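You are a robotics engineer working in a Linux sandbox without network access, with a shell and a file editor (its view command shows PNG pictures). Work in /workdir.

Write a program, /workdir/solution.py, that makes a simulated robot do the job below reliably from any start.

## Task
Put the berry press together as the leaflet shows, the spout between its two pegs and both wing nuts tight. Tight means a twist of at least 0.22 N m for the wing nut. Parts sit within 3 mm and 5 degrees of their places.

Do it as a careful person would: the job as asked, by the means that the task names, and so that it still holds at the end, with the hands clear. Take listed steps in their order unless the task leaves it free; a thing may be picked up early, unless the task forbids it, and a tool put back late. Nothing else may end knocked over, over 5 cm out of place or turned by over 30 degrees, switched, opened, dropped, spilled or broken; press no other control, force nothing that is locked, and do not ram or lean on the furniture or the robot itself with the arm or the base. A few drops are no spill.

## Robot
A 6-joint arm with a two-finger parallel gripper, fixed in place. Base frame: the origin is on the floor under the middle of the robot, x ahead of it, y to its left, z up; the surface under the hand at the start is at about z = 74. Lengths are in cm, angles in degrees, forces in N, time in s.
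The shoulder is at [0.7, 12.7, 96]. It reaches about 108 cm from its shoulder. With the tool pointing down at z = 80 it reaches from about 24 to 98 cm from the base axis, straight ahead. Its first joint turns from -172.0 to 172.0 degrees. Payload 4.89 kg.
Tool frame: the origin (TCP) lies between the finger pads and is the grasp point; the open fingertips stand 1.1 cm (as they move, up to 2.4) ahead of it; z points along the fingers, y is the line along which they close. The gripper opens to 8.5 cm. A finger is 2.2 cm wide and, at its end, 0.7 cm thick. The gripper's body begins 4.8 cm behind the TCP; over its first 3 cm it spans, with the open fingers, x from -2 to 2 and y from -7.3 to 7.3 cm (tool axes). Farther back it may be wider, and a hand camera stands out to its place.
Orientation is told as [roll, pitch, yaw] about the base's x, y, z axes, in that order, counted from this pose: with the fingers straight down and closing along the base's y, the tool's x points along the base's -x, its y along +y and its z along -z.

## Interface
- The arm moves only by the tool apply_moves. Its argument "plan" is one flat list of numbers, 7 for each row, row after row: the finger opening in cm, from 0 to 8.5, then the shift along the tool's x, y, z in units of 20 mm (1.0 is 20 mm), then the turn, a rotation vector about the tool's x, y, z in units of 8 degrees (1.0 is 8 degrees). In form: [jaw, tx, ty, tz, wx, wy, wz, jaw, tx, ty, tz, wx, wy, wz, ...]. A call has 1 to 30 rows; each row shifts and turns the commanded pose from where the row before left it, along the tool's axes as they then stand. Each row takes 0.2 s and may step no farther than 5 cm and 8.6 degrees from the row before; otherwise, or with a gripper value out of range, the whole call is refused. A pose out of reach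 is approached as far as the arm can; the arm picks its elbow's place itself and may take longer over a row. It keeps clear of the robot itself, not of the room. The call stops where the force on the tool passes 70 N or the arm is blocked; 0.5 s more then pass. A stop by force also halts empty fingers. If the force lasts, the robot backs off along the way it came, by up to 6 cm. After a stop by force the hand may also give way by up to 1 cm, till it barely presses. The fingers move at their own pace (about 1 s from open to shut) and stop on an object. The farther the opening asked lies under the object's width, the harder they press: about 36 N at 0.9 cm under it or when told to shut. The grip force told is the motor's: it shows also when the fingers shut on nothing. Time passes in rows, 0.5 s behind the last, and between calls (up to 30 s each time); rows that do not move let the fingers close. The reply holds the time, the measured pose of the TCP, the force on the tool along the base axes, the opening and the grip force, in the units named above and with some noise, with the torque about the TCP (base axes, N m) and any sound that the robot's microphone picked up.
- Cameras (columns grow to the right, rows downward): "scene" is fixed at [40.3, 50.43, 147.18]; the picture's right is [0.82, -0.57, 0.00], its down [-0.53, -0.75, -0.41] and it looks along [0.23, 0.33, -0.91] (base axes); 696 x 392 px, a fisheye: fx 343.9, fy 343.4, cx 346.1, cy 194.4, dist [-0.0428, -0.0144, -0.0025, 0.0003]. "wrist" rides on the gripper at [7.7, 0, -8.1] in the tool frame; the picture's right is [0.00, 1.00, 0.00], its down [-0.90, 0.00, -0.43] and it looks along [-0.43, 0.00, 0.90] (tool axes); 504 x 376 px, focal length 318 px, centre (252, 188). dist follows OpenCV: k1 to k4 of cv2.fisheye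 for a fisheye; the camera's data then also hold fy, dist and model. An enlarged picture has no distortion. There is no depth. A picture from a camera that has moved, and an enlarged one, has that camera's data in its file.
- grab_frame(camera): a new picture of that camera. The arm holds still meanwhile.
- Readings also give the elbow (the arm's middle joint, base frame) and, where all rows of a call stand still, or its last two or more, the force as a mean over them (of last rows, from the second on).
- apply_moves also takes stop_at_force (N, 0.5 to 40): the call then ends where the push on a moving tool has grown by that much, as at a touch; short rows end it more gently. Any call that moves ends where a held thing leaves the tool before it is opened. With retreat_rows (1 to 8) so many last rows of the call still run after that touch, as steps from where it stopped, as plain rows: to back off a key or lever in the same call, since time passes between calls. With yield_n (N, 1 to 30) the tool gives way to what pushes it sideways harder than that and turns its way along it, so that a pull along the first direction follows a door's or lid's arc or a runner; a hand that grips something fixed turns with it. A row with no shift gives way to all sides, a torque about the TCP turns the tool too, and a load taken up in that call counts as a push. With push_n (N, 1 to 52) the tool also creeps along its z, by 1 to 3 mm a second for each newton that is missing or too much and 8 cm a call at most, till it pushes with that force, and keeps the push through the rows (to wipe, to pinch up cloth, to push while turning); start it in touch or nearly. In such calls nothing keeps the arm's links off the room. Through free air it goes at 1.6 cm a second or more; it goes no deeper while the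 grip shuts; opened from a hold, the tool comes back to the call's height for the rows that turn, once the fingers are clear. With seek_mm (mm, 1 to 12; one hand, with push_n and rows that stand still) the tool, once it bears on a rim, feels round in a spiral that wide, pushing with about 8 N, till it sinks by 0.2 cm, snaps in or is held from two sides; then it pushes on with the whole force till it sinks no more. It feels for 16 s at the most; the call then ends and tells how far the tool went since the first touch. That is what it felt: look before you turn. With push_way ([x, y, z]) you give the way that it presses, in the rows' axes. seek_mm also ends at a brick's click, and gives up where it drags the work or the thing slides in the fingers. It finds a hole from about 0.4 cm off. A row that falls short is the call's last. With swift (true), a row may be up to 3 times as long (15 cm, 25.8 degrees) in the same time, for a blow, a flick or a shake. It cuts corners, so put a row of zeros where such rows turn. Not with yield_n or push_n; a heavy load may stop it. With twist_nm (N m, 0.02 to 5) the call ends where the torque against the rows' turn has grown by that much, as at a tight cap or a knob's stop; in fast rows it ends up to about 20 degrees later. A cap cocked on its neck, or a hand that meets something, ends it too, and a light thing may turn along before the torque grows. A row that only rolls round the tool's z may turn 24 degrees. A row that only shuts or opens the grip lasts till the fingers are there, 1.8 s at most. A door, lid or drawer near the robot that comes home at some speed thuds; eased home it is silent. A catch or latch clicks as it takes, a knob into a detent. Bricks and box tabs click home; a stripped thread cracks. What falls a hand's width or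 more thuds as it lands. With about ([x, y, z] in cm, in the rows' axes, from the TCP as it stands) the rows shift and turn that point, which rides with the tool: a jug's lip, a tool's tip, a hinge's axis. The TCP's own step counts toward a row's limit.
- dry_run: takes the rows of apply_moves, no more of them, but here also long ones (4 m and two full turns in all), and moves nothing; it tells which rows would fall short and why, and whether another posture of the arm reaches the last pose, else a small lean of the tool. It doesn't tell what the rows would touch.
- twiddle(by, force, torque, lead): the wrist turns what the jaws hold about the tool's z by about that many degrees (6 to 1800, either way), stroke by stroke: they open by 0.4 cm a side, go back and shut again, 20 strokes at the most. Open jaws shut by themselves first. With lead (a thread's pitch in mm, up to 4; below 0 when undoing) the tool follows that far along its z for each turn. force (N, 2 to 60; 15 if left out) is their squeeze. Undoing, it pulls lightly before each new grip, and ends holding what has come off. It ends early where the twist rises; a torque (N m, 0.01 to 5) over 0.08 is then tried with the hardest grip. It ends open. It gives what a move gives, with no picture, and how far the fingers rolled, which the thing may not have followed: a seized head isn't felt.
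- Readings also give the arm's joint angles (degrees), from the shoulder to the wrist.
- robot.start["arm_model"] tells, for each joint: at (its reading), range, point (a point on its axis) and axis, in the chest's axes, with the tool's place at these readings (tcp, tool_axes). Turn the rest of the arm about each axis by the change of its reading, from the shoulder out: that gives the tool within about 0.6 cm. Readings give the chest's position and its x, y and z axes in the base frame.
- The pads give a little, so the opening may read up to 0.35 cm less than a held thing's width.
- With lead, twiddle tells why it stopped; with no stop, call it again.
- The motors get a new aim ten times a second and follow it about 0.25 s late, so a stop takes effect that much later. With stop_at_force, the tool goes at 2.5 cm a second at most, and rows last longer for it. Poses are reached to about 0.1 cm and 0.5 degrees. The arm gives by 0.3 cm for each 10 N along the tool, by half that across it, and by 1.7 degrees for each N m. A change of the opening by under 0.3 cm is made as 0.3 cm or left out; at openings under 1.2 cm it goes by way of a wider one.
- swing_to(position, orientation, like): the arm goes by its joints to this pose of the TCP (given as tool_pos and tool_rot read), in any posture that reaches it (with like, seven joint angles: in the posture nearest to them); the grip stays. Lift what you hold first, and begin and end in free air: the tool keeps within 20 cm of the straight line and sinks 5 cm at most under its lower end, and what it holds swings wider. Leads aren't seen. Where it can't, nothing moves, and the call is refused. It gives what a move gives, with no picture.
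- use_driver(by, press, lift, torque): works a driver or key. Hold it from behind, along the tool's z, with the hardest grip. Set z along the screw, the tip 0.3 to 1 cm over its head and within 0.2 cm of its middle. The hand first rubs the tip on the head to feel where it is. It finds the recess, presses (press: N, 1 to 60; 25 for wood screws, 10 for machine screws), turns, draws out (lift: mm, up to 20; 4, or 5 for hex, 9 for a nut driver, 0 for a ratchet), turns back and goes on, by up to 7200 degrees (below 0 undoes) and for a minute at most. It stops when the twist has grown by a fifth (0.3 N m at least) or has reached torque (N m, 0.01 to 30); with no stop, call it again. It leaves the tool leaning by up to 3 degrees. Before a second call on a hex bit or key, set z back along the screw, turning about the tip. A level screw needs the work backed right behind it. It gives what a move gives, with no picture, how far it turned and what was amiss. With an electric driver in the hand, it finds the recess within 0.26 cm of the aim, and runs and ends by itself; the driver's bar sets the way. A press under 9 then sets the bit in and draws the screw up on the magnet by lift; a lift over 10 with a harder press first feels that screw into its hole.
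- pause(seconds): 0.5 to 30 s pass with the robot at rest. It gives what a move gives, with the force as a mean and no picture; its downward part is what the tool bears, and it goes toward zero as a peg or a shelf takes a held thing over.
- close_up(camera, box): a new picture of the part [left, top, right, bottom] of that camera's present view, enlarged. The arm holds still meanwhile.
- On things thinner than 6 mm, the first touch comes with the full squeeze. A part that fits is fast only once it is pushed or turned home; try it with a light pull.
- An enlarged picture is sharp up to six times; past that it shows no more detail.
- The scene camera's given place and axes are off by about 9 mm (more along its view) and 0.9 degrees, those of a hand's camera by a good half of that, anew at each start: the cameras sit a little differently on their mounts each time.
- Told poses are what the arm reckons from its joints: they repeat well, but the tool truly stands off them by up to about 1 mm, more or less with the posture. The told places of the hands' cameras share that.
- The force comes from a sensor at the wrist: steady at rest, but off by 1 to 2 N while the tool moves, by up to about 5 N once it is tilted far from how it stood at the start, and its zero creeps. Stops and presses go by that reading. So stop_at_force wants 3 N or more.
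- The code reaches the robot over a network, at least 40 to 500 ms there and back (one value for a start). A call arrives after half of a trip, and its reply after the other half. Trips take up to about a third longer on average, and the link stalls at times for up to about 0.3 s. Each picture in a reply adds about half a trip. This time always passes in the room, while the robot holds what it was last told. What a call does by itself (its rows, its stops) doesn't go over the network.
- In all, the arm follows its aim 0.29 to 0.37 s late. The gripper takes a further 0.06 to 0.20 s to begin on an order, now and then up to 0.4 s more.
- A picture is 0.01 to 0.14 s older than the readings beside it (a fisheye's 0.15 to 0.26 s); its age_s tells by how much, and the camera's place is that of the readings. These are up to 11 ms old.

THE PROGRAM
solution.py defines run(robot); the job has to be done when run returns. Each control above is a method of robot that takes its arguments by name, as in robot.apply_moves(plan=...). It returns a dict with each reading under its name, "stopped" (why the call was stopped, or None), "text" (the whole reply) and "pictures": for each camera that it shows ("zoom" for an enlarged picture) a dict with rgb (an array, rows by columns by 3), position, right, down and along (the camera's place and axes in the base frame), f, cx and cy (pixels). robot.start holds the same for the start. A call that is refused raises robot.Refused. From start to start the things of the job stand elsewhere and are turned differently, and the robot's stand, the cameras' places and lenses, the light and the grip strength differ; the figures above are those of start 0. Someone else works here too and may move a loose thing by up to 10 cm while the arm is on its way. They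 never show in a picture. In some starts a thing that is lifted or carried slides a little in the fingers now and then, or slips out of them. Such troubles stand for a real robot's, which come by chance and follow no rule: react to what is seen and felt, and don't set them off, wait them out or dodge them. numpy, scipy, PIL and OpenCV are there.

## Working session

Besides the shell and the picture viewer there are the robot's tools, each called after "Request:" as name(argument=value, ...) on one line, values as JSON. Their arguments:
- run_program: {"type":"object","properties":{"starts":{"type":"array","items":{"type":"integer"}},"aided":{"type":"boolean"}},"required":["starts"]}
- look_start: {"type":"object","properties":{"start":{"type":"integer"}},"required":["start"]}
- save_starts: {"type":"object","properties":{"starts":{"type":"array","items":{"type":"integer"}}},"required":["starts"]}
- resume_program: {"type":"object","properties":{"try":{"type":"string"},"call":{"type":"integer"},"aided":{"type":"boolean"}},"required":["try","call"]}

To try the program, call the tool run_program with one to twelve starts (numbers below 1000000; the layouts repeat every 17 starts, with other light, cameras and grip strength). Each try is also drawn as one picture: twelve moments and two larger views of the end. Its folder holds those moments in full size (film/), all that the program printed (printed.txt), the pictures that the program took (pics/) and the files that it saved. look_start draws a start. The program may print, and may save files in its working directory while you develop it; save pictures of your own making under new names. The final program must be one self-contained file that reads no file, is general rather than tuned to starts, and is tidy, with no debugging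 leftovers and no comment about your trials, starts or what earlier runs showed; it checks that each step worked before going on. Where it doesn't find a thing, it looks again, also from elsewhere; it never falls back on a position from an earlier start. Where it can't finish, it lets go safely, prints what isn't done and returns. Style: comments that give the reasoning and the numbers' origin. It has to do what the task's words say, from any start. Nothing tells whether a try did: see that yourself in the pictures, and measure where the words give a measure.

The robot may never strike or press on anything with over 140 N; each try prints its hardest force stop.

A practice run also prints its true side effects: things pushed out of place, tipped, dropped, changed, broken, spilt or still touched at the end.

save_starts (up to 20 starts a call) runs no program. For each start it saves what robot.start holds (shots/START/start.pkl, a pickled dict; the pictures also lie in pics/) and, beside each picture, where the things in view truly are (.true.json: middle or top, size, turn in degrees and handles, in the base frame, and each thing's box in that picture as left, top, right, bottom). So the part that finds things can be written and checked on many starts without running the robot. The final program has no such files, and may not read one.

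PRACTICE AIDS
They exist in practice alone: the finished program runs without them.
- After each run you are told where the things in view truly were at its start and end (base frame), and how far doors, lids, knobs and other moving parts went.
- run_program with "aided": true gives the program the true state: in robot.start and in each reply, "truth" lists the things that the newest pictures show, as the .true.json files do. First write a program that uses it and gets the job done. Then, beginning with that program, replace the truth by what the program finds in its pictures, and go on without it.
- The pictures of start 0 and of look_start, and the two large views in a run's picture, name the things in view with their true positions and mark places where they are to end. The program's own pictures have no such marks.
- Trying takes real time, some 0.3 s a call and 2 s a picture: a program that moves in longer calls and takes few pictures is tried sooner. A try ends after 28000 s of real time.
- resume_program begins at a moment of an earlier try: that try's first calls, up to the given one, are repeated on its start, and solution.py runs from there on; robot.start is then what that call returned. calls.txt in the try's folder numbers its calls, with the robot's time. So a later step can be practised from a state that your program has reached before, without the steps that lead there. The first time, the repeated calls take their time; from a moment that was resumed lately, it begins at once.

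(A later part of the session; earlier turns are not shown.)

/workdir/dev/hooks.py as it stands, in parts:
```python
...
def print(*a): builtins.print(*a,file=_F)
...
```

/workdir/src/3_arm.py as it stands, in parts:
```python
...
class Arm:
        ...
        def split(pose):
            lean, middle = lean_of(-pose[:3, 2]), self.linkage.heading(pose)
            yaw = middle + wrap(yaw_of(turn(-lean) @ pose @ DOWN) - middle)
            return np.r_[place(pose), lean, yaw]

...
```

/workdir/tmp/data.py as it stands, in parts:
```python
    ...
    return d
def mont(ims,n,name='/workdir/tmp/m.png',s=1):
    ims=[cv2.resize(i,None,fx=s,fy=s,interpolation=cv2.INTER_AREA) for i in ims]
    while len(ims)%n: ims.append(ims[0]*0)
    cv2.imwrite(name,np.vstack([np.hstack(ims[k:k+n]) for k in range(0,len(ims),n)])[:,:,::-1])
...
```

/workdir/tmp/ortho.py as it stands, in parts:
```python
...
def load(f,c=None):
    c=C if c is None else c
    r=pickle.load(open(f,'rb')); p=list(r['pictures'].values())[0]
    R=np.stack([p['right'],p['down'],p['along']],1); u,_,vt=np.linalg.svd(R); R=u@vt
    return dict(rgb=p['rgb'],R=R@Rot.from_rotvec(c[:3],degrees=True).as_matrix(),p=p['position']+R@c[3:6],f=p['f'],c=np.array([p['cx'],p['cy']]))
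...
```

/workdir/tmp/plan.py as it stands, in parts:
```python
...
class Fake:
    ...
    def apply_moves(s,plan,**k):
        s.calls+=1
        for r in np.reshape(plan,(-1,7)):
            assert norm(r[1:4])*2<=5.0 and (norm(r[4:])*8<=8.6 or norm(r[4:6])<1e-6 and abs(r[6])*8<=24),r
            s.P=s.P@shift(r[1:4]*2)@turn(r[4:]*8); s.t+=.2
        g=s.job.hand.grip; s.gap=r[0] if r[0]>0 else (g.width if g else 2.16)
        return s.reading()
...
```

Request:
run_program(starts=[35,38,42,43,44,46,49,48,34,37,500011,123460], aided=false)

```text
start 35: the program ran to its end; ended at 1570 s after 830 calls; force stops 0; side effects: none; picture: runs/076_start35/film.png
truly, at the start (base frame, cm): juice pan middle [56.1, -51.0, 75.4], turned -91.0 degrees; press stave middle [54.8, 9.1, 80.3], turned -31.0 degrees; press stave middle [52.3, 4.8, 80.3], turned -31.0 degrees; press stave middle [49.7, 0.5, 80.3], turned -31.0 degrees; press stave middle [47.2, -3.8, 80.3], turned -31.0 degrees; press stave middle [60.7, 5.7, 80.3], turned -31.0 degrees; press stave middle [58.1, 1.4, 80.3], turned -31.0 degrees; press stave middle [55.6, -2.9, 80.3], turned -31.0 degrees; press stave middle [53.0, -7.2, 80.3], turned -31.0 degrees; basket hoop middle [82.9, -2.0, 75.1], turned -20.0 degrees; press ram middle [83.8, 15.7, 80.0], turned 17.0 degrees; press beam middle [60.8, -63.8, 75.1], turned 2.0 degrees; wing nut middle [52.1, -75.9, 75.2], turned 32.0 degrees; stave holder middle [53.9, 1.0, 75.4], turned -121.0 degrees; berry press base middle [59.5, -28.5, 84.8], turned -90.0 degrees
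truly, at the end (base frame, cm): juice pan middle [57.7, -28.5, 78.0], turned -90.0 degrees; press stave middle [53.8, -28.5, 82.5], turned 90.0 degrees; press stave middle [55.5, -24.5, 82.5], turned 45.0 degrees; press stave middle [63.5, -32.5, 82.5], turned -135.0 degrees; press stave middle [59.5, -22.8, 82.5], turned -180.0 degrees; press stave middle [55.5, -32.5, 82.5], turned -45.0 degrees; press stave middle [63.6, -24.5, 82.5], turned -45.0 degrees; press stave middle [65.2, -28.5, 82.5], turned -90.0 degrees; press stave middle [59.5, -34.2, 82.5], turned -180.0 degrees; basket hoop middle [59.5, -28.6, 87.2], turned -90.0 degrees; press ram middle [59.4, -28.4, 84.8], turned -73.0 degrees; press beam middle [59.4, -28.6, 91.9], turned -90.0 degrees; wing nut middle [59.5, -18.1, 94.1], turned -53.0 degrees; wing nut middle [59.5, -38.9, 94.2], turned -13.0 degrees; berry press base middle [59.5, -28.5, 84.8], turned -90.0 degrees
Setback: the wing nut is not where it was.
The press is together and both wing nuts are tight.

start 38: the program ran to its end; ended at 1501 s after 826 calls; force stops 0; side effects: none; picture: runs/076_start38/film.png
truly, at the start (base frame, cm): juice pan middle [52.6, -61.3, 75.4], turned -92.0 degrees; press stave middle [58.5, -6.5, 80.3], turned -2.0 degrees; press stave middle [58.3, -11.5, 80.3], turned -2.0 degrees; press stave middle [58.2, -16.5, 80.3], turned -2.0 degrees; press stave middle [58.0, -21.5, 80.3], turned -2.0 degrees; press stave middle [65.3, -6.7, 80.3], turned -2.0 degrees; press stave middle [65.1, -11.7, 80.3], turned -2.0 degrees; press stave middle [65.0, -16.7, 80.3], turned -2.0 degrees; press stave middle [64.8, -21.7, 80.3], turned -2.0 degrees; basket hoop middle [88.5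, -13.4, 75.1], turned 96.0 degrees; press ram middle [46.8, 7.0, 80.0], turned -147.0 degrees; press beam middle [50.5, -77.0, 75.1], turned -7.0 degrees; wing nut middle [33.1, -71.4, 75.2], turned 19.0 degrees; wing nut middle [49.0, -87.3, 75.2], turned 154.0 degrees; berry press base middle [59.5, -38.5, 84.8], turned -90.0 degrees
truly, at the end (base frame, cm): juice pan middle [57.7, -38.5, 78.0], turned -90.0 degrees; press stave middle [53.8, -38.5, 82.5], turned 90.0 degrees; press stave middle [55.5, -34.5, 82.5], turned 45.0 degrees; press stave middle [63.6, -42.5, 82.5], turned -135.0 degrees; press stave middle [59.5, -32.8, 82.5], turned 180.0 degrees; press stave middle [55.5, -42.6, 82.5], turned -45.0 degrees; press stave middle [63.6, -34.4, 82.5], turned -45.0 degrees; press stave middle [65.2, -38.6, 82.5], turned -90.0 degrees; press stave middle [59.5, -44.2, 82.5], turned 0.0 degrees; basket hoop middle [59.6, -38.5, 87.1], turned -45.0 degrees; press ram middle [59.6, -38.5, 84.8], turned 123.0 degrees; press beam middle [59.5, -38.6, 91.9], turned 90.0 degrees; wing nut middle [59.5, -48.9, 94.2], turned -84.0 degrees; wing nut middle [59.5, -28.1, 94.2], turned -149.0 degrees; berry press base middle [59.5, -38.5, 84.8], turned -90.0 degrees; leaflet middle [88.2, -48.7, 87.3], turned -103.0 degrees
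Setback: the fingers missed the hoop.
The press is together and both wing nuts are tight.

start 42: the program ran to its end; ended at 1615 s after 888 calls; force stops 0; side effects: none; picture: runs/076_start42/film.png
truly, at the start (base frame, cm): juice pan middle [82.7, 24.1, 75.4], turned -46.0 degrees; press stave middle [36.8, 57.0, 80.3], turned 36.0 degrees; press stave middle [39.8, 52.9, 80.3], turned 36.0 degrees; press stave middle [42.7, 48.9, 80.3], turned 36.0 degrees; press stave middle [45.6, 44.8, 80.3], turned 36.0 degrees; press stave middle [42.4, 60.9, 80.3], turned 36.0 degrees; press stave middle [45.3, 56.9, 80.3], turned 36.0 degrees; press stave middle [48.2, 52.8, 80.3], turned 36.0 degrees; press stave middle [51.1, 48.8, 80.3], turned 36.0 degrees; basket hoop middle [58.0, 67.7, 75.1], turned -101.0 degrees; press ram middle [27.7, 69.9, 80.0], turned -103.0 degrees; press beam middle [94.6, 14.8, 75.1], turned 42.0 degrees; wing nut middle [75.8, -10.8, 75.2], turned 96.0 degrees; stave holder middle [44.0, 52.9, 75.4], turned -54.0 degrees; berry press base middle [65.8, 39.6, 84.8], turned -45.0 degrees
truly, at the end (base frame, cm): juice pan middle [64.4, 38.4, 78.0], turned -45.0 degrees; press stave middle [61.7, 35.6, 82.5], turned 135.0 degrees; press stave middle [60.0, 39.6, 82.5], turned 90.0 degrees; press stave middle [71.4, 39.7, 82.5], turned -90.0 degrees; press stave middle [61.7, 43.7, 82.5], turned -135.0 degrees; press stave middle [65.7, 34.0, 82.5], turned 0.0 degrees; press stave middle [65.7, 45.3, 82.5], turned 179.0 degrees; press stave middle [69.7, 43.7, 82.5], turned -45.0 degrees; press stave middle [69.7, 35.6, 82.5], turned 45.0 degrees; basket hoop middle [65.7, 39.6, 87.2], turned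 -46.0 degrees; press ram middle [65.7, 39.6, 84.8], turned -147.0 degrees; press beam middle [65.7, 39.7, 91.9], turned -45.0 degrees; wing nut middle [58.4, 47.0, 94.1], turned 147.0 degrees; wing nut middle [73.1, 32.3, 94.3], turned -28.0 degrees; berry press base middle [65.8, 39.6, 84.8], turned -45.0 degrees
Setback: the fingers met something over the hoop.
The press is together and both wing nuts are tight.

start 43: the program ran to its end; ended at 2094 s after 1147 calls; force stops 0; side effects: none; picture: runs/076_start43/film.png
truly, at the start (base frame, cm): juice pan middle [83.8, -57.8, 75.4], turned 176.0 degrees; press stave middle [57.9, 6.4, 80.3], turned 8.0 degrees; press stave middle [58.5, 1.5, 80.3], turned 8.0 degrees; press stave middle [59.2, -3.5, 80.3], turned 8.0 degrees; press stave middle [59.9, -8.4, 80.3], turned 8.0 degrees; press stave middle [64.6, 7.3, 80.3], turned 8.0 degrees; press stave middle [65.3, 2.4, 80.3], turned 8.0 degrees; press stave middle [65.9, -2.6, 80.3], turned 8.0 degrees; press stave middle [66.6, -7.6, 80.3], turned 8.0 degrees; basket hoop middle [95.7, -2.6, 75.1], turned -160.0 degrees; press ram middle [79.9, 18.1, 80.0], turned -123.0 degrees; press beam middle [54.1, -63.9, 75.1], turned -109.0 degrees; wing nut middle [64.2, -64.8, 75.2], turned -141.0 degrees; wing nut middle [74.4, -76.3, 75.2], turned 177.0 degrees; stave holder middle [62.2, -0.6, 75.4], turned -82.0 degrees; berry press base middle [74.5, -28.5, 84.8], turned -90.0 degrees
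truly, at the end (base frame, cm): juice pan middle [72.7, -28.5, 78.0], turned -90.0 degrees; press stave middle [68.8, -28.5, 82.5], turned 90.0 degrees; press stave middle [70.5, -24.5, 82.5], turned 44.0 degrees; press stave middle [78.6, -32.5, 82.5], turned -136.0 degrees; press stave middle [74.5, -22.7, 82.5], turned -180.0 degrees; press stave middle [70.6, -32.5, 82.5], turned -45.0 degrees; press stave middle [78.5, -24.4, 82.5], turned -45.0 degrees; press stave middle [80.2, -28.4, 82.5], turned -91.0 degrees; press stave middle [74.5, -34.1, 82.5], turned 180.0 degrees; basket hoop middle [74.5, -28.4, 87.2], turned 90.0 degrees; press ram middle [74.5, -28.4, 84.8], turned 147.0 degrees; press beam middle [74.5, -28.5, 91.9], turned 90.0 degrees; wing nut middle [74.5, -18.1, 94.2], turned 168.0 degrees; wing nut middle [74.5, -38.9, 94.2], turned 150.0 degrees; berry press base middle [74.5, -28.5, 84.8], turned -90.0 degrees
Setback: the wing nut slipped out of the fingers.
The wing nut stopped 1.8 cm short of its place.
Setback: the wing nut slipped out of the fingers.
Setback: the wing nut slipped out of the fingers.
The press is together and both wing nuts are tight.

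start 44: the program ran to its end; ended at 1503 s after 871 calls; force stops 0; side effects: none; picture: runs/076_start44/film.png
truly, at the start (base frame, cm): juice pan middle [86.7, 6.7, 75.4], turned -38.0 degrees; press stave middle [31.9, 39.0, 80.3], turned 40.0 degrees; press stave middle [35.1, 35.1, 80.3], turned 40.0 degrees; press stave middle [38.3, 31.3, 80.3], turned 40.0 degrees; press stave middle [41.5, 27.5, 80.3], turned 40.0 degrees; press stave middle [37.1, 43.3, 80.3], turned 40.0 degrees; press stave middle [40.3, 39.5, 80.3], turned 40.0 degrees; press stave middle [43.5, 35.7, 80.3], turned 40.0 degrees; press stave middle [46.7, 31.8, 80.3], turned 40.0 degrees; basket hoop middle [54.0, 49.6, 75.1], turned 53.0 degrees; press ram middle [26.7, 51.5, 80.0], turned -100.0 degrees; press beam middle [58.9, -1.0, 75.1], turned -56.0 degrees; wing nut middle [92.9, -15.9, 75.2], turned 88.0 degrees; wing nut middle [98.4, -11.2, 75.2], turned 169.0 degrees; berry press base middle [65.8, 25.5, 84.8], turned -45.0 degrees
truly, at the end (base frame, cm): juice pan middle [64.5, 24.2, 78.0], turned -45.0 degrees; press stave middle [61.8, 21.4, 82.5], turned 135.0 degrees; press stave middle [60.1, 25.5, 82.5], turned 90.0 degrees; press stave middle [71.5, 25.4, 82.5], turned -89.0 degrees; press stave middle [61.8, 29.5, 82.5], turned -135.0 degrees; press stave middle [65.8, 19.7, 82.5], turned 0.0 degrees; press stave middle [65.8, 31.1, 82.5], turned 0.0 degrees; press stave middle [69.8, 29.4, 82.5], turned -45.0 degrees; press stave middle [69.8, 21.4, 82.5], turned -135.0 degrees; basket hoop middle [65.8, 25.4, 87.1], turned 180.0 degrees; press ram middle [65.8, 25.5, 84.8], turned -145.0 degrees; press beam middle [65.8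, 25.4, 91.9], turned 135.0 degrees; wing nut middle [73.1, 18.1, 94.3], turned 93.0 degrees; wing nut middle [58.4, 32.8, 94.1], turned 118.0 degrees; berry press base middle [65.8, 25.5, 84.8], turned -45.0 degrees
Setback: the fingers missed the hoop.
The press is together and both wing nuts are tight.

start 46: the program ran to its end; ended at 1751 s after 937 calls; force stops 0; side effects: none; picture: runs/076_start46/film.png
truly, at the start (base frame, cm): juice pan middle [79.0, -38.5, 75.4], turned -93.0 degrees; press stave middle [57.8, 23.0, 80.3], turned -30.0 degrees; press stave middle [55.3, 18.7, 80.3], turned -30.0 degrees; press stave middle [52.8, 14.3, 80.3], turned -30.0 degrees; press stave middle [50.4, 10.0, 80.3], turned -30.0 degrees; press stave middle [63.7, 19.7, 80.3], turned -30.0 degrees; press stave middle [61.2, 15.3, 80.3], turned -30.0 degrees; press stave middle [58.8, 11.0, 80.3], turned -30.0 degrees; press stave middle [56.3, 6.6, 80.3], turned -30.0 degrees; basket hoop middle [81.4, 14.3, 75.1], turned 21.0 degrees; press ram middle [81.7, 33.3, 80.0], turned -5.0 degrees; press beam middle [67.7, -51.4, 75.1], turned -2.0 degrees; wing nut middle [43.9, -54.4, 75.2], turned -75.0 degrees
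truly, at the end (base frame, cm): juice pan middle [62.6, -13.5, 78.0], turned -90.0 degrees; press stave middle [58.7, -13.4, 82.5], turned 91.0 degrees; press stave middle [60.4, -9.5, 82.5], turned -135.0 degrees; press stave middle [68.4, -17.6, 82.5], turned -135.0 degrees; press stave middle [64.5, -7.8, 82.5], turned 179.0 degrees; press stave middle [60.4, -17.5, 82.5], turned 135.0 degrees; press stave middle [68.5, -9.5, 82.5], turned 135.0 degrees; press stave middle [70.1, -13.5, 82.5], turned -89.0 degrees; press stave middle [64.4, -19.3, 82.5], turned 180.0 degrees; basket hoop middle [64.4, -13.6, 87.1], turned -45.0 degrees; press ram middle [64.5, -13.6, 84.8], turned -95.0 degrees; press beam middle [64.5, -13.6, 91.9], turned 90.0 degrees; wing nut middle [64.5, -3.1, 94.1], turned 131.0 degrees; wing nut middle [64.5, -23.9, 94.2], turned 7.0 degrees; berry press base middle [64.5, -13.5, 84.8], turned -90.0 degrees
Setback: the pan slipped out of the fingers.
Setback: the pan slipped out of the fingers.
Setback: the pan slipped out of the fingers.
The press is together and both wing nuts are tight.

start 49: the program ran to its end; ended at 1691 s after 1027 calls; force stops 0; side effects: none; picture: runs/076_start49/film.png
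truly, at the start (base frame, cm): juice pan middle [70.5, 18.1, 75.4], turned -45.0 degrees; press stave middle [15.4, 41.3, 80.3], turned 55.0 degrees; press stave middle [19.5, 38.4, 80.3], turned 55.0 degrees; press stave middle [23.7, 35.6, 80.3], turned 55.0 degrees; press stave middle [27.8, 32.7, 80.3], turned 55.0 degrees; press stave middle [19.3, 46.8, 80.3], turned 55.0 degrees; press stave middle [23.4, 44.0, 80.3], turned 55.0 degrees; press stave middle [27.5, 41.2, 80.3], turned 55.0 degrees; press stave middle [31.6, 38.3, 80.3], turned 55.0 degrees; basket hoop middle [48.6, 60.5, 75.1], turned -45.0 degrees; press ram middle [27.9, 69.4, 80.0], turned -76.0 degrees; press beam middle [75.8, 6.2, 75.1], turned 45.0 degrees; wing nut middle [78.7, -0.9, 75.2], turned 54.0 degrees; wing nut middle [87.0, 3.8, 75.2], turned -154.0 degrees; berry press base middle [51.6, 32.5, 84.8], turned -45.0 degrees
truly, at the end (base frame, cm): juice pan middle [50.3, 31.1, 78.0], turned -45.0 degrees; press stave middle [47.5, 28.5, 82.5], turned 134.0 degrees; press stave middle [45.9, 32.5, 82.5], turned 89.0 degrees; press stave middle [57.2, 32.4, 82.5], turned -91.0 degrees; press stave middle [47.4, 36.5, 82.5], turned -136.0 degrees; press stave middle [51.5, 26.8, 82.5], turned -1.0 degrees; press stave middle [51.6, 38.1, 82.5], turned 179.0 degrees; press stave middle [68.2, 24.5, 75.9], turned 40.0 degrees; press stave middle [55.6, 28.4, 82.5], turned -136.0 degrees; basket hoop middle [51.6, 32.6, 87.2], turned -46.0 degrees; press ram middle [51.6, 32.5, 84.8], turned -123.0 degrees; press beam middle [51.6, 32.7, 91.9], turned -45.0 degrees; wing nut middle [59.0, 25.2, 94.2], turned -130.0 degrees; wing nut middle [44.3, 39.9, 94.2], turned 155.0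 degrees; berry press base middle [51.6, 32.5, 84.8], turned -45.0 degrees; leaflet middle [84.3, 44.6, 87.3], turned -42.0 degrees
Setback: a wing nut does not go down its rod.
The press is together and both wing nuts are tight.

start 48: the program ran to its end; ended at 1911 s after 980 calls; force stops 0; side effects: none; picture: runs/076_start48/film.png
truly, at the start (base frame, cm): juice pan middle [95.8, 27.5, 75.4], turned -43.0 degrees; press stave middle [36.8, 51.5, 80.3], turned 60.0 degrees; press stave middle [41.1, 49.0, 80.3], turned 60.0 degrees; press stave middle [45.5, 46.5, 80.3], turned 60.0 degrees; press stave middle [49.8, 44.1, 80.3], turned 60.0 degrees; press stave middle [40.2, 57.4, 80.3], turned 60.0 degrees; press stave middle [44.5, 54.9, 80.3], turned 60.0 degrees; press stave middle [48.9, 52.4, 80.3], turned 60.0 degrees; press stave middle [53.2, 50.0, 80.3], turned 60.0 degrees; basket hoop middle [61.6, 62.8, 75.1], turned 153.0 degrees; press ram middle [45.7, 76.7, 80.0], turned -116.0 degrees; press beam middle [98.1, 11.2, 75.1], turned 47.0 degrees; wing nut middle [81.4, -12.2, 75.2], turned 131.0 degrees; wing nut middle [108.5, 5.1, 75.2], turned -55.0 degrees
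truly, at the end (base frame, cm): juice pan middle [68.0, 34.7, 78.0], turned -45.0 degrees; press stave middle [65.3, 32.0, 82.5], turned 135.0 degrees; press stave middle [63.6, 36.0, 82.5], turned 90.0 degrees; press stave middle [75.0, 36.0, 82.5], turned -90.0 degrees; press stave middle [65.3, 40.1, 82.5], turned -135.0 degrees; press stave middle [69.4, 30.4, 82.5], turned 1.0 degrees; press stave middle [69.4, 41.7, 82.5], turned -180.0 degrees; press stave middle [73.4, 40.1, 82.5], turned -44.0 degrees; press stave middle [73.3, 31.9, 82.5], turned 45.0 degrees; basket hoop middle [69.3, 36.1, 87.2], turned 90.0 degrees; press ram middle [69.3, 36.1, 84.8], turned -160.0 degrees; press beam middle [69.3, 35.9, 91.9], turned -45.0 degrees; wing nut middle [61.9, 43.4, 94.1], turned -168.0 degrees; wing nut middle [76.6, 28.7, 94.2], turned -19.0 degrees; berry press base middle [69.3, 36.1, 84.8], turned -45.0 degrees
Setback: the stave slipped out of the fingers.
Setback: the wing nut slipped out of the fingers.
The press is together and both wing nuts are tight.

start 34: the program ran to its end; ended at 1502 s after 856 calls; force stops 0; side effects: none; picture: runs/076_start34/film.png
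truly, at the start (base frame, cm): juice pan middle [73.4, 20.1, 75.4], turned -43.0 degrees; press stave middle [22.8, 50.7, 80.3], turned 36.0 degrees; press stave middle [25.8, 46.7, 80.3], turned 36.0 degrees; press stave middle [28.8, 42.7, 80.3], turned 36.0 degrees; press stave middle [31.7, 38.6, 80.3], turned 36.0 degrees; press stave middle [28.3, 54.8, 80.3], turned 36.0 degrees; press stave middle [31.3, 50.7, 80.3], turned 36.0 degrees; press stave middle [34.2, 46.7, 80.3], turned 36.0 degrees; press stave middle [37.2, 42.7, 80.3], turned 36.0 degrees; basket hoop middle [52.4, 67.5, 75.1], turned -126.0 degrees; press ram middle [42.1, 84.0, 80.0], turned 45.0 degrees; press beam middle [92.5, 17.3, 75.1], turned 43.0 degrees; wing nut middle [64.5, -2.7, 75.2], turned 135.0 degrees; wing nut middle [90.7, 5.1, 75.2], turned 18.0 degrees; stave holder middle [30.0, 46.7, 75.4], turned -54.0 degrees; berry press base middle [58.7, 39.6, 84.8], turned -45.0 degrees
truly, at the end (base frame, cm): juice pan middle [57.1, 38.2, 78.0], turned -45.0 degrees; press stave middle [54.5, 35.4, 82.5], turned 135.0 degrees; press stave middle [52.7, 39.4, 82.5], turned 90.0 degrees; press stave middle [64.1, 39.5, 82.5], turned -91.0 degrees; press stave middle [58.5, 33.8, 82.5], turned 0.0 degrees; press stave middle [58.4, 45.2, 82.5], turned 179.0 degrees; press stave middle [62.4, 43.5, 82.5], turned -46.0 degrees; press stave middle [62.5, 35.5, 82.5], turned -136.0 degrees; basket hoop middle [58.4, 39.5, 87.1], turned -136.0 degrees; press ram middle [58.4, 39.5, 84.8], turned 0.0 degrees; press beam middle [58.5, 39.5, 91.9], turned -45.0 degrees; wing nut middle [51.0, 46.8, 94.1], turned 123.0 degrees; wing nut middle [65.8, 32.1, 94.2], turned 14.0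 degrees; berry press base middle [58.4, 39.5, 84.8], turned -45.0 degrees; leaflet middle [84.8, 52.8, 87.3], turned -40.0 degrees
The press is together and both wing nuts are tight.

start 37: the program ran to its end; ended at 1580 s after 882 calls; force stops 0; side effects: none; picture: runs/076_start37/film.png
truly, at the start (base frame, cm): juice pan middle [89.5, 33.6, 75.4], turned -20.0 degrees; press stave middle [33.9, 63.0, 80.3], turned 19.0 degrees; press stave middle [35.5, 58.2, 80.3], turned 19.0 degrees; press stave middle [37.1, 53.5, 80.3], turned 19.0 degrees; press stave middle [38.7, 48.7, 80.3], turned 19.0 degrees; press stave middle [40.3, 65.1, 80.3], turned 19.0 degrees; press stave middle [41.9, 60.4, 80.3], turned 19.0 degrees; press stave middle [43.5, 55.7, 80.3], turned 19.0 degrees; press stave middle [45.1, 50.9, 80.3], turned 19.0 degrees; basket hoop middle [52.4, 76.5, 75.1], turned 159.0 degrees; press ram middle [36.1, 88.3, 80.0], turned 48.0 degrees; press beam middle [73.1, 11.9, 75.1], turned 84.0 degrees; wing nut middle [95.9, 2.3, 75.2], turned 45.0 degrees; wing nut middle [102.1, 13.0, 75.2], turned 167.0 degrees
truly, at the end (base frame, cm): juice pan middle [60.8, 41.7, 78.0], turned -45.0 degrees; press stave middle [58.1, 39.0, 82.5], turned 135.0 degrees; press stave middle [56.4, 43.1, 82.5], turned 90.0 degrees; press stave middle [67.8, 43.0, 82.5], turned -90.0 degrees; press stave middle [58.1, 47.1, 82.5], turned -135.0 degrees; press stave middle [62.1, 37.4, 82.5], turned 0.0 degrees; press stave middle [62.2, 48.7, 82.5], turned 180.0 degrees; press stave middle [66.2, 47.0, 82.5], turned -45.0 degrees; press stave middle [66.1, 38.9, 82.5], turned -135.0 degrees; basket hoop middle [62.2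, 43.1, 87.1], turned 90.0 degrees; press ram middle [62.0, 43.1, 84.8], turned 3.0 degrees; press beam middle [62.1, 43.1, 91.9], turned -45.0 degrees; wing nut middle [69.5, 35.8, 94.3], turned 112.0 degrees; wing nut middle [54.9, 50.5, 94.1], turned 122.0 degrees; berry press base middle [62.2, 43.1, 84.8], turned -45.0 degrees
The press is together and both wing nuts are tight.

start 500011: the program ran to its end; ended at 1493 s after 824 calls; force stops 0; side effects: none; picture: runs/076_start500011/film.png
truly, at the start (base frame, cm): juice pan middle [72.6, 18.5, 75.4], turned -41.0 degrees; press stave middle [20.6, 48.7, 80.3], turned 46.0 degrees; press stave middle [24.3, 45.3, 80.3], turned 46.0 degrees; press stave middle [27.9, 41.8, 80.3], turned 46.0 degrees; press stave middle [31.5, 38.4, 80.3], turned 46.0 degrees; press stave middle [25.3, 53.6, 80.3], turned 46.0 degrees; press stave middle [28.9, 50.2, 80.3], turned 46.0 degrees; press stave middle [32.6, 46.8, 80.3], turned 46.0 degrees; press stave middle [36.2, 43.3, 80.3], turned 46.0 degrees; basket hoop middle [46.7, 61.0, 75.1], turned 97.0 degrees; press ram middle [36.8, 78.5, 80.0], turned 151.0 degrees; press beam middle [82.3, 10.2, 75.1], turned 46.0 degrees; wing nut middle [73.5, -7.8, 75.2], turned -164.0 degrees; wing nut middle [98.9, 13.0, 75.2], turned 37.0 degrees
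truly, at the end (base frame, cm): juice pan middle [53.8, 34.7, 78.0], turned -45.0 degrees; press stave middle [51.1, 32.0, 82.5], turned 134.0 degrees; press stave middle [49.4, 36.0, 82.5], turned 89.0 degrees; press stave middle [60.8, 35.9, 82.5], turned -91.0 degrees; press stave middle [51.1, 40.0, 82.5], turned -136.0 degrees; press stave middle [55.1, 30.3, 82.5], turned -1.0 degrees; press stave middle [55.2, 41.6, 82.5], turned 179.0 degrees; press stave middle [59.2, 39.9, 82.5], turned -46.0 degrees; press stave middle [59.2, 31.9, 82.5], turned -136.0 degrees; basket hoop middle [55.2, 36.0, 87.1], turned 44.0 degrees; press ram middle [55.2, 36.0, 84.8], turned 106.0 degrees; press beam middle [55.1, 36.1, 91.9], turned -45.0 degrees; wing nut middle [47.8, 43.4, 94.1], turned -56.0 degrees; wing nut middle [62.5, 28.7, 94.3], turned 107.0 degrees; berry press base middle [55.2, 36.1, 84.8], turned -45.0 degrees; leaflet middle [85.0, 51.8, 87.3], turned -43.0 degrees
The press is together and both wing nuts are tight.

start 123460: the program ran to its end; ended at 1652 s after 902 calls; force stops 0; side effects: none; picture: runs/076_start123460/film.png
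truly, at the start (base frame, cm): juice pan middle [75.9, 7.8, 75.4], turned -45.0 degrees; press stave middle [27.1, 43.7, 80.3], turned 34.0 degrees; press stave middle [29.9, 39.5, 80.3], turned 34.0 degrees; press stave middle [32.7, 35.4, 80.3], turned 34.0 degrees; press stave middle [35.5, 31.3, 80.3], turned 34.0 degrees; press stave middle [32.7, 47.5, 80.3], turned 34.0 degrees; press stave middle [35.5, 43.4, 80.3], turned 34.0 degrees; press stave middle [38.3, 39.2, 80.3], turned 34.0 degrees; press stave middle [41.1, 35.1, 80.3], turned 34.0 degrees; basket hoop middle [63.8, 55.0, 75.1], turned 134.0 degrees; press ram middle [46.6, 66.6, 80.0], turned -179.0 degrees; press beam middle [90.8, 4.0, 75.1], turned 46.0 degrees; wing nut middle [78.9, -8.6, 75.2], turned -122.0 degrees; wing nut middle [99.8, -1.0, 75.2], turned -133.0 degrees
truly, at the end (base frame, cm): juice pan middle [61.0, 27.7, 78.0], turned -45.0 degrees; press stave middle [58.2, 25.0, 82.5], turned 135.0 degrees; press stave middle [56.5, 29.0, 82.5], turned 90.0 degrees; press stave middle [67.9, 29.0, 82.5], turned -90.0 degrees; press stave middle [58.2, 33.1, 82.5], turned -135.0 degrees; press stave middle [62.3, 23.3, 82.5], turned -1.0 degrees; press stave middle [62.3, 34.7, 82.5], turned 180.0 degrees; press stave middle [66.4, 33.0, 82.5], turned -45.0 degrees; press stave middle [66.3, 25.0, 82.5], turned -136.0 degrees; basket hoop middle [62.3, 29.1, 87.1], turned 89.0 degrees; press ram middle [62.2, 29.0, 84.8], turned 136.0 degrees; press beam middle [62.3, 29.0, 91.9], turned -45.0 degrees; wing nut middle [54.9, 36.4, 94.2], turned 100.0 degrees; wing nut middle [69.6, 21.7, 94.2], turned 108.0 degrees; berry press base middle [62.2, 29.0, 84.8], turned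 -45.0 degrees; leaflet middle [94.6, 41.3, 87.3], turned -29.0 degrees
The press is together and both wing nuts are tight.
```

View /workdir/runs/076_start49/film.png

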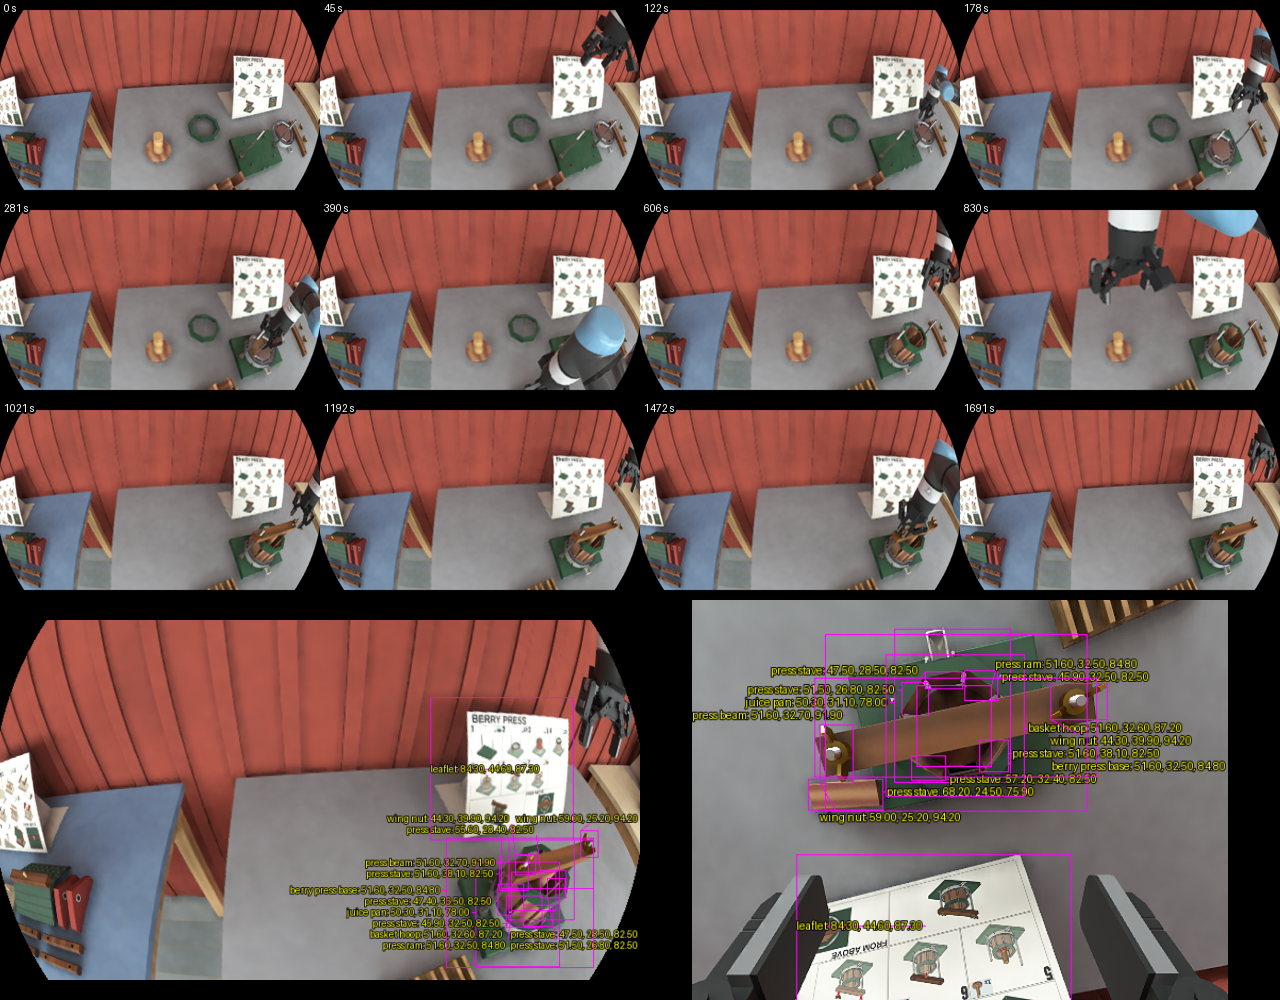

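```bash
cd /workdir
ls runs/076_start49/pics/*.png | sed 's/.*\///; s/.png//' | sort -n | sed 's/_zoom/z/; s/_wrist/w/' | tr '\n' ' '; ls runs/076_start49/film
```

```text
000_scene 000w 006w 009w 013w 016w 020w 023w 027w 030w 034w 037w 041w 044w 048z 052z 055z 059z 062z 066z 072w 073z 078z 092w 093w 107z 111z 114z 199w 200z 205z 218w 219z 228z 233z 246w 247z 256z 260z 274w 275z 278w 279z 288z 292z 305w 306z 315z 320z 334w 335z 344z 350z 363w 364z 370z 374z 387w 388z 396z 401z 411w 412z 418z 422w 423z 427z 440w 441w 453z 456z 460z 518z 522z 525z 583z 586z 589z 592w 593z 598z 607w 608z 621z 624z 627z 630w 631z 635w 649w 650w 661z 664z 667z 670w 671z 675z 687w 688z 698z 701z 704z 799z 802z 806z 809w 810z 814z 825w 826z 837z 840z 843z 945z 948z 951z 976z 979z 982z 1007z 1010z 1013z 1016z 1019z 1022z 1082z 1085z 1088z 00_0s.png
01_45s.png
02_122s.png
03_178s.png
04_281s.png
05_390s.png
06_606s.png
07_830s.png
08_1021s.png
09_1192s.png
10_1472s.png
11_1691s.png
```

```bash
cd /workdir && cat > tmp/pm.py <<'E'
# pm.py RUN ncols scale 288z 305w ... : montage of a run's own pictures
import sys,cv2,numpy as np
r,n,s=sys.argv[1],int(sys.argv[2]),float(sys.argv[3]); I=[]
for a in sys.argv[4:]:
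    im=cv2.imread(f"/workdir/runs/{r}/pics/{int(a[:-1]):03d}_{'zoom' if a[-1]=='z' else 'wrist'}.png"); im=cv2.resize(im,(int(504*s),int(376*s)),interpolation=cv2.INTER_AREA); cv2.putText(im,a,(3,14),0,.5,(0,255,255),1); I.append(im)
while len(I)%n: I.append(I[0]*0)
cv2.imwrite('/workdir/tmp/m.png',np.vstack([np.hstack(I[k:k+n]) for k in range(0,len(I),n)]))
E
python3 tmp/pm.py 076_start49 4 0.6 278w 279z 288z 305w 315z 334w 363w 440w
```

```text
(no output)
```

View /workdir/tmp/m.png

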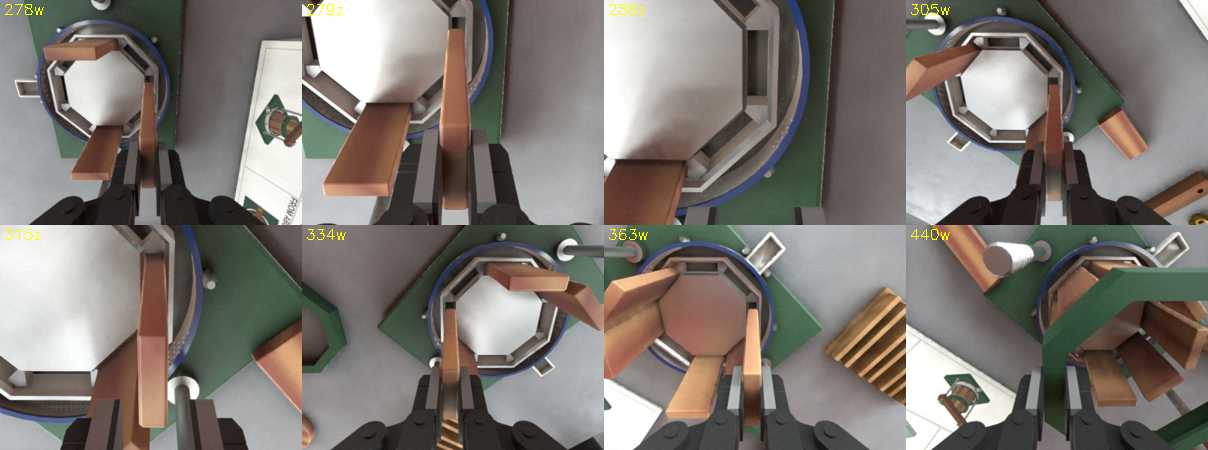

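```bash
cd /workdir && cat runs/076_start49/pics/288_zoom.json; echo; python3 - <<'E'
import json,numpy as np
np.set_printoptions(precision=2,suppress=True)
for a in '218w 228z 246w 256z 260z 274w 278w 288z 305w 315z 334w 344z 363w 370z'.split():
    j=json.load(open(f"/workdir/runs/076_start49/pics/{int(a[:-1]):03d}_{'zoom' if a[-1]=='z' else 'wrist'}.json")); print(a,np.array(j['position']),np.array(j['along']))
E
python3 tmp/pm.py 076_start49 4 0.6 260z 275z 279z 306z; sed -n '268,290p' runs/076_start49/calls.txt | tr '\n' ';'
```

```text
{"position": [50.41, 41.86, 103.3], "right": [0.7033, 0.7109, -0.002], "down": [0.6494, -0.6414, 0.4085], "along": [0.2891, -0.2885, -0.9128], "f": 842.4, "cx": 265.3, "cy": 218.5, "age_s": 0.045}
218w [ 59.11  24.54 102.66] [-0.12  0.13 -0.98]
228z [ 59.24  24.57 102.5 ] [-0.14  0.14 -0.98]
246w [54.34 29.42 97.78] [-0.45  0.46 -0.76]
256z [54.56 29.42 97.56] [-0.47  0.46 -0.75]
260z [ 23.11  34.96 100.05] [ 0.25  0.35 -0.9 ]
274w [ 50.06  42.02 100.98] [ 0.31 -0.3  -0.9 ]
278w [ 50.31  41.85 102.77] [ 0.29 -0.29 -0.91]
288z [ 50.41  41.86 103.3 ] [ 0.29 -0.29 -0.91]
305w [ 57.43  40.25 100.92] [ 0.   -0.43 -0.9 ]
315z [ 57.47  40.25 100.73] [ 0.   -0.44 -0.9 ]
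334w [ 59.53  37.87 100.71] [-0.43  0.   -0.9 ]
344z [ 59.39  38.1  101.2 ] [-0.43 -0.   -0.9 ]
363w [ 45.71  24.76 100.87] [ 0.    0.43 -0.9 ]
370z [ 45.76  24.77 100.69] [ 0.    0.44 -0.9 ]
268 349.9 s apply_moves;269 352.1 s apply_moves;270 352.8 s dry_run;271 359.6 s apply_moves;272 364.0 s apply_moves;273 364.2 s grab_frame;274 364.4 s close_up;275 366.4 s apply_moves;276 367.4 s apply_moves;277 368.4 s apply_moves;278 369.5 s apply_moves;279 372.8 s apply_moves;280 374.2 s apply_moves;281 376.2 s apply_moves;282 376.4 s close_up;283 376.8 s dry_run;284 383.6 s apply_moves;285 386.4 s apply_moves;286 387.6 s apply_moves;287 387.8 s close_up;288 389.6 s apply_moves;289 390.6 s apply_moves;290 391.6 s apply_moves;
```

View /workdir/tmp/m.png

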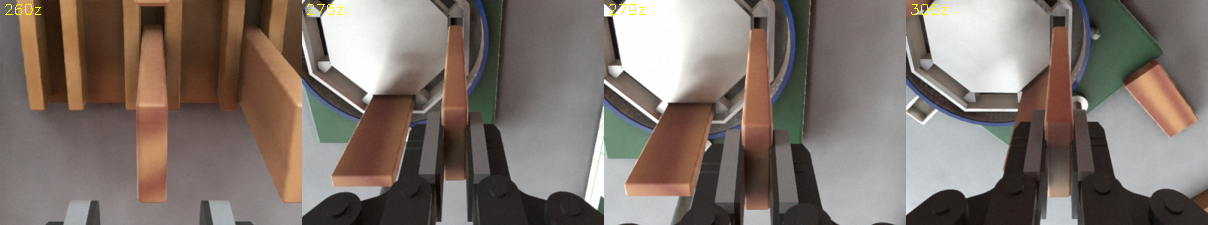

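```bash
cd /workdir && cat > solution.py <<'E'
def run(robot):
    def show(tag):
        r=robot.grab_frame(camera='wrist'); print(tag,r.get('tool_pos'),[(t['centre'],t['tilt']) for t in r['truth'] if 'stave' in t['name'] and t['centre'][0]>50])
    print(robot.start['text'][:330].replace('\n',' '))
    show('held'); robot.close_up(camera='scene',box=[490,210,660,360])
    robot.apply_moves(plan=[1.8,0,0,0,0,0,0]); show('open')
E
```

```text
(no output)
```

Request:
resume_program(try="076_start49", call=279, aided=true)

```text
start 49: the program ran to its end; ended at 375 s after 4 calls; force stops 0; side effects: none; picture: runs/077_start49/film.png
truly, at the start (base frame, cm): juice pan middle [70.5, 18.1, 75.4], turned -45.0 degrees; press stave middle [15.4, 41.3, 80.3], turned 55.0 degrees; press stave middle [19.5, 38.4, 80.3], turned 55.0 degrees; press stave middle [23.7, 35.6, 80.3], turned 55.0 degrees; press stave middle [27.8, 32.7, 80.3], turned 55.0 degrees; press stave middle [19.3, 46.8, 80.3], turned 55.0 degrees; press stave middle [23.4, 44.0, 80.3], turned 55.0 degrees; press stave middle [27.5, 41.2, 80.3], turned 55.0 degrees; press stave middle [31.6, 38.3, 80.3], turned 55.0 degrees; basket hoop middle [48.6, 60.5, 75.1], turned -45.0 degrees; press ram middle [27.9, 69.4, 80.0], turned -76.0 degrees; press beam middle [75.8, 6.2, 75.1], turned 45.0 degrees; wing nut middle [78.7, -0.9, 75.2], turned 54.0 degrees; wing nut middle [87.0, 3.8, 75.2], turned -154.0 degrees; berry press base middle [51.6, 32.5, 84.8], turned -45.0 degrees
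truly, at the end (base frame, cm): juice pan middle [50.2, 31.2, 78.0], turned -45.0 degrees; press stave middle [15.4, 41.3, 80.3], turned 55.0 degrees; press stave middle [19.5, 38.4, 80.3], turned 55.0 degrees; press stave middle [57.3, 32.4, 82.5], turned -90.0 degrees; press stave middle [47.5, 36.5, 82.5], turned -135.0 degrees; press stave middle [19.3, 46.8, 80.3], turned 55.0 degrees; press stave middle [23.4, 44.0, 80.3], turned 55.0 degrees; press stave middle [68.0, 24.6, 75.9], turned 39.0 degrees; press stave middle [55.5, 28.3, 82.5], turned -135.0 degrees; basket hoop middle [48.6, 60.5, 75.1], turned -45.0 degrees; press ram middle [27.9, 69.4, 80.0], turned -76.0 degrees; press beam middle [75.8, 6.2, 75.1], turned 45.0 degrees; wing nut middle [78.7, -0.9, 75.2], turned 54.0 degrees; wing nut middle [87.0, 3.8, 75.2], turned -154.0 degrees; berry press base middle [51.6, 32.5, 84.8], turned -45.0 degrees; leaflet middle [84.3, 44.6, 87.3], turned -42.0 degrees
time_s: 372.8 tool_pos: [57.33, 32.43, 88.15] tool_rot: [-0.1, -0.4, -90.0] ft_force: [-0.4, 0.1, 0.5] ft_torque: [0.02, -0.05, 0.0] finger_gap: 1.0 grasp_force: 44.4 joint angles: [19.7, 23.9, 0.0, 101.1, 124.8, 90.3, 109.7] elbow: [22.0, 6.5, 134.9] joints allow a turn about the tool's z of: [60.0, -280.0] chest position: [0.0
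held None [([57.3, 32.5, 82.5], 1), ([68.0, 24.6, 75.9], 105), ([55.5, 28.3, 82.5], 0)]
open None [([57.3, 32.4, 82.5], 0), ([68.0, 24.6, 75.9], 105), ([55.5, 28.3, 82.5], 0)]
```

```bash
cd /workdir && sed -n '241,257p' runs/076_start49/calls.txt | tr '\n' ';'; sed -n '114,170p' runs/076_start49/calls.txt | awk '{print $4}' | uniq -c | tr '\n' ';'; sed -i "s/t\['centre'\]\[0\]>50/t['centre'][0]>52 and t['centre'][1]>33 or t['tilt']>5/" solution.py
```

```text
241 306.7 s dry_run;242 313.5 s apply_moves;243 316.9 s apply_moves;244 317.1 s grab_frame;245 317.3 s close_up;246 318.1 s dry_run;247 319.3 s apply_moves;248 319.4 s grab_frame;249 319.7 s close_up;250 321.6 s apply_moves;251 322.7 s apply_moves;252 323.7 s apply_moves;253 326.5 s apply_moves;254 327.8 s apply_moves;255 329.2 s apply_moves;256 331.2 s apply_moves;257 331.4 s close_up;     57 dry_run;
```

Request:
resume_program(try="076_start49", call=253, aided=true)

```text
start 49: the program ran to its end; ended at 329 s after 4 calls; force stops 0; side effects: none; picture: runs/078_start49/film.png
truly, at the start (base frame, cm): juice pan middle [70.5, 18.1, 75.4], turned -45.0 degrees; press stave middle [15.4, 41.3, 80.3], turned 55.0 degrees; press stave middle [19.5, 38.4, 80.3], turned 55.0 degrees; press stave middle [23.7, 35.6, 80.3], turned 55.0 degrees; press stave middle [27.8, 32.7, 80.3], turned 55.0 degrees; press stave middle [19.3, 46.8, 80.3], turned 55.0 degrees; press stave middle [23.4, 44.0, 80.3], turned 55.0 degrees; press stave middle [27.5, 41.2, 80.3], turned 55.0 degrees; press stave middle [31.6, 38.3, 80.3], turned 55.0 degrees; basket hoop middle [48.6, 60.5, 75.1], turned -45.0 degrees; press ram middle [27.9, 69.4, 80.0], turned -76.0 degrees; press beam middle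 [75.8, 6.2, 75.1], turned 45.0 degrees; wing nut middle [78.7, -0.9, 75.2], turned 54.0 degrees; wing nut middle [87.0, 3.8, 75.2], turned -154.0 degrees; berry press base middle [51.6, 32.5, 84.8], turned -45.0 degrees
truly, at the end (base frame, cm): juice pan middle [50.2, 31.2, 78.0], turned -45.0 degrees; press stave middle [15.4, 41.3, 80.3], turned 55.0 degrees; press stave middle [19.5, 38.4, 80.3], turned 55.0 degrees; press stave middle [23.7, 35.6, 80.3], turned 55.0 degrees; press stave middle [47.5, 36.5, 82.5], turned -135.0 degrees; press stave middle [19.3, 46.8, 80.3], turned 55.0 degrees; press stave middle [23.4, 44.0, 80.3], turned 55.0 degrees; press stave middle [59.1, 30.6, 79.9], turned 54.0 degrees; press stave middle [55.5, 28.3, 82.5], turned -135.0 degrees; basket hoop middle [48.6, 60.5, 75.1], turned -45.0 degrees; press ram middle [27.9, 69.4, 80.0], turned -76.0 degrees; press beam middle [75.8, 6.2, 75.1], turned 45.0 degrees; wing nut middle [78.7, -0.9, 75.2], turned 54.0 degrees; wing nut middle [87.0, 3.8, 75.2], turned -154.0 degrees; berry press base middle [51.6, 32.5, 84.8], turned -45.0 degrees; leaflet middle [84.3, 44.6, 87.3], turned -42.0 degrees
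time_s: 326.5 tool_pos: [55.67, 36.45, 90.49] tool_rot: [-0.2, 1.4, -45.3] ft_force: [0.1, 0.7, 1.3] ft_torque: [-0.01, -0.04, 0.01] finger_gap: 1.0 grasp_force: 44.4 joint angles: [23.2, 23.2, 0.0, 97.9, 120.5, 88.8, 68.5] elbow: [21.1, 7.2, 135.1] joints allow a turn about the tool's z of: [100.0, -240.0] chest position: [0.02
held None [([55.5, 36.6, 83.9], 1)]
open None [([59.1, 30.6, 79.9], 89)]
```

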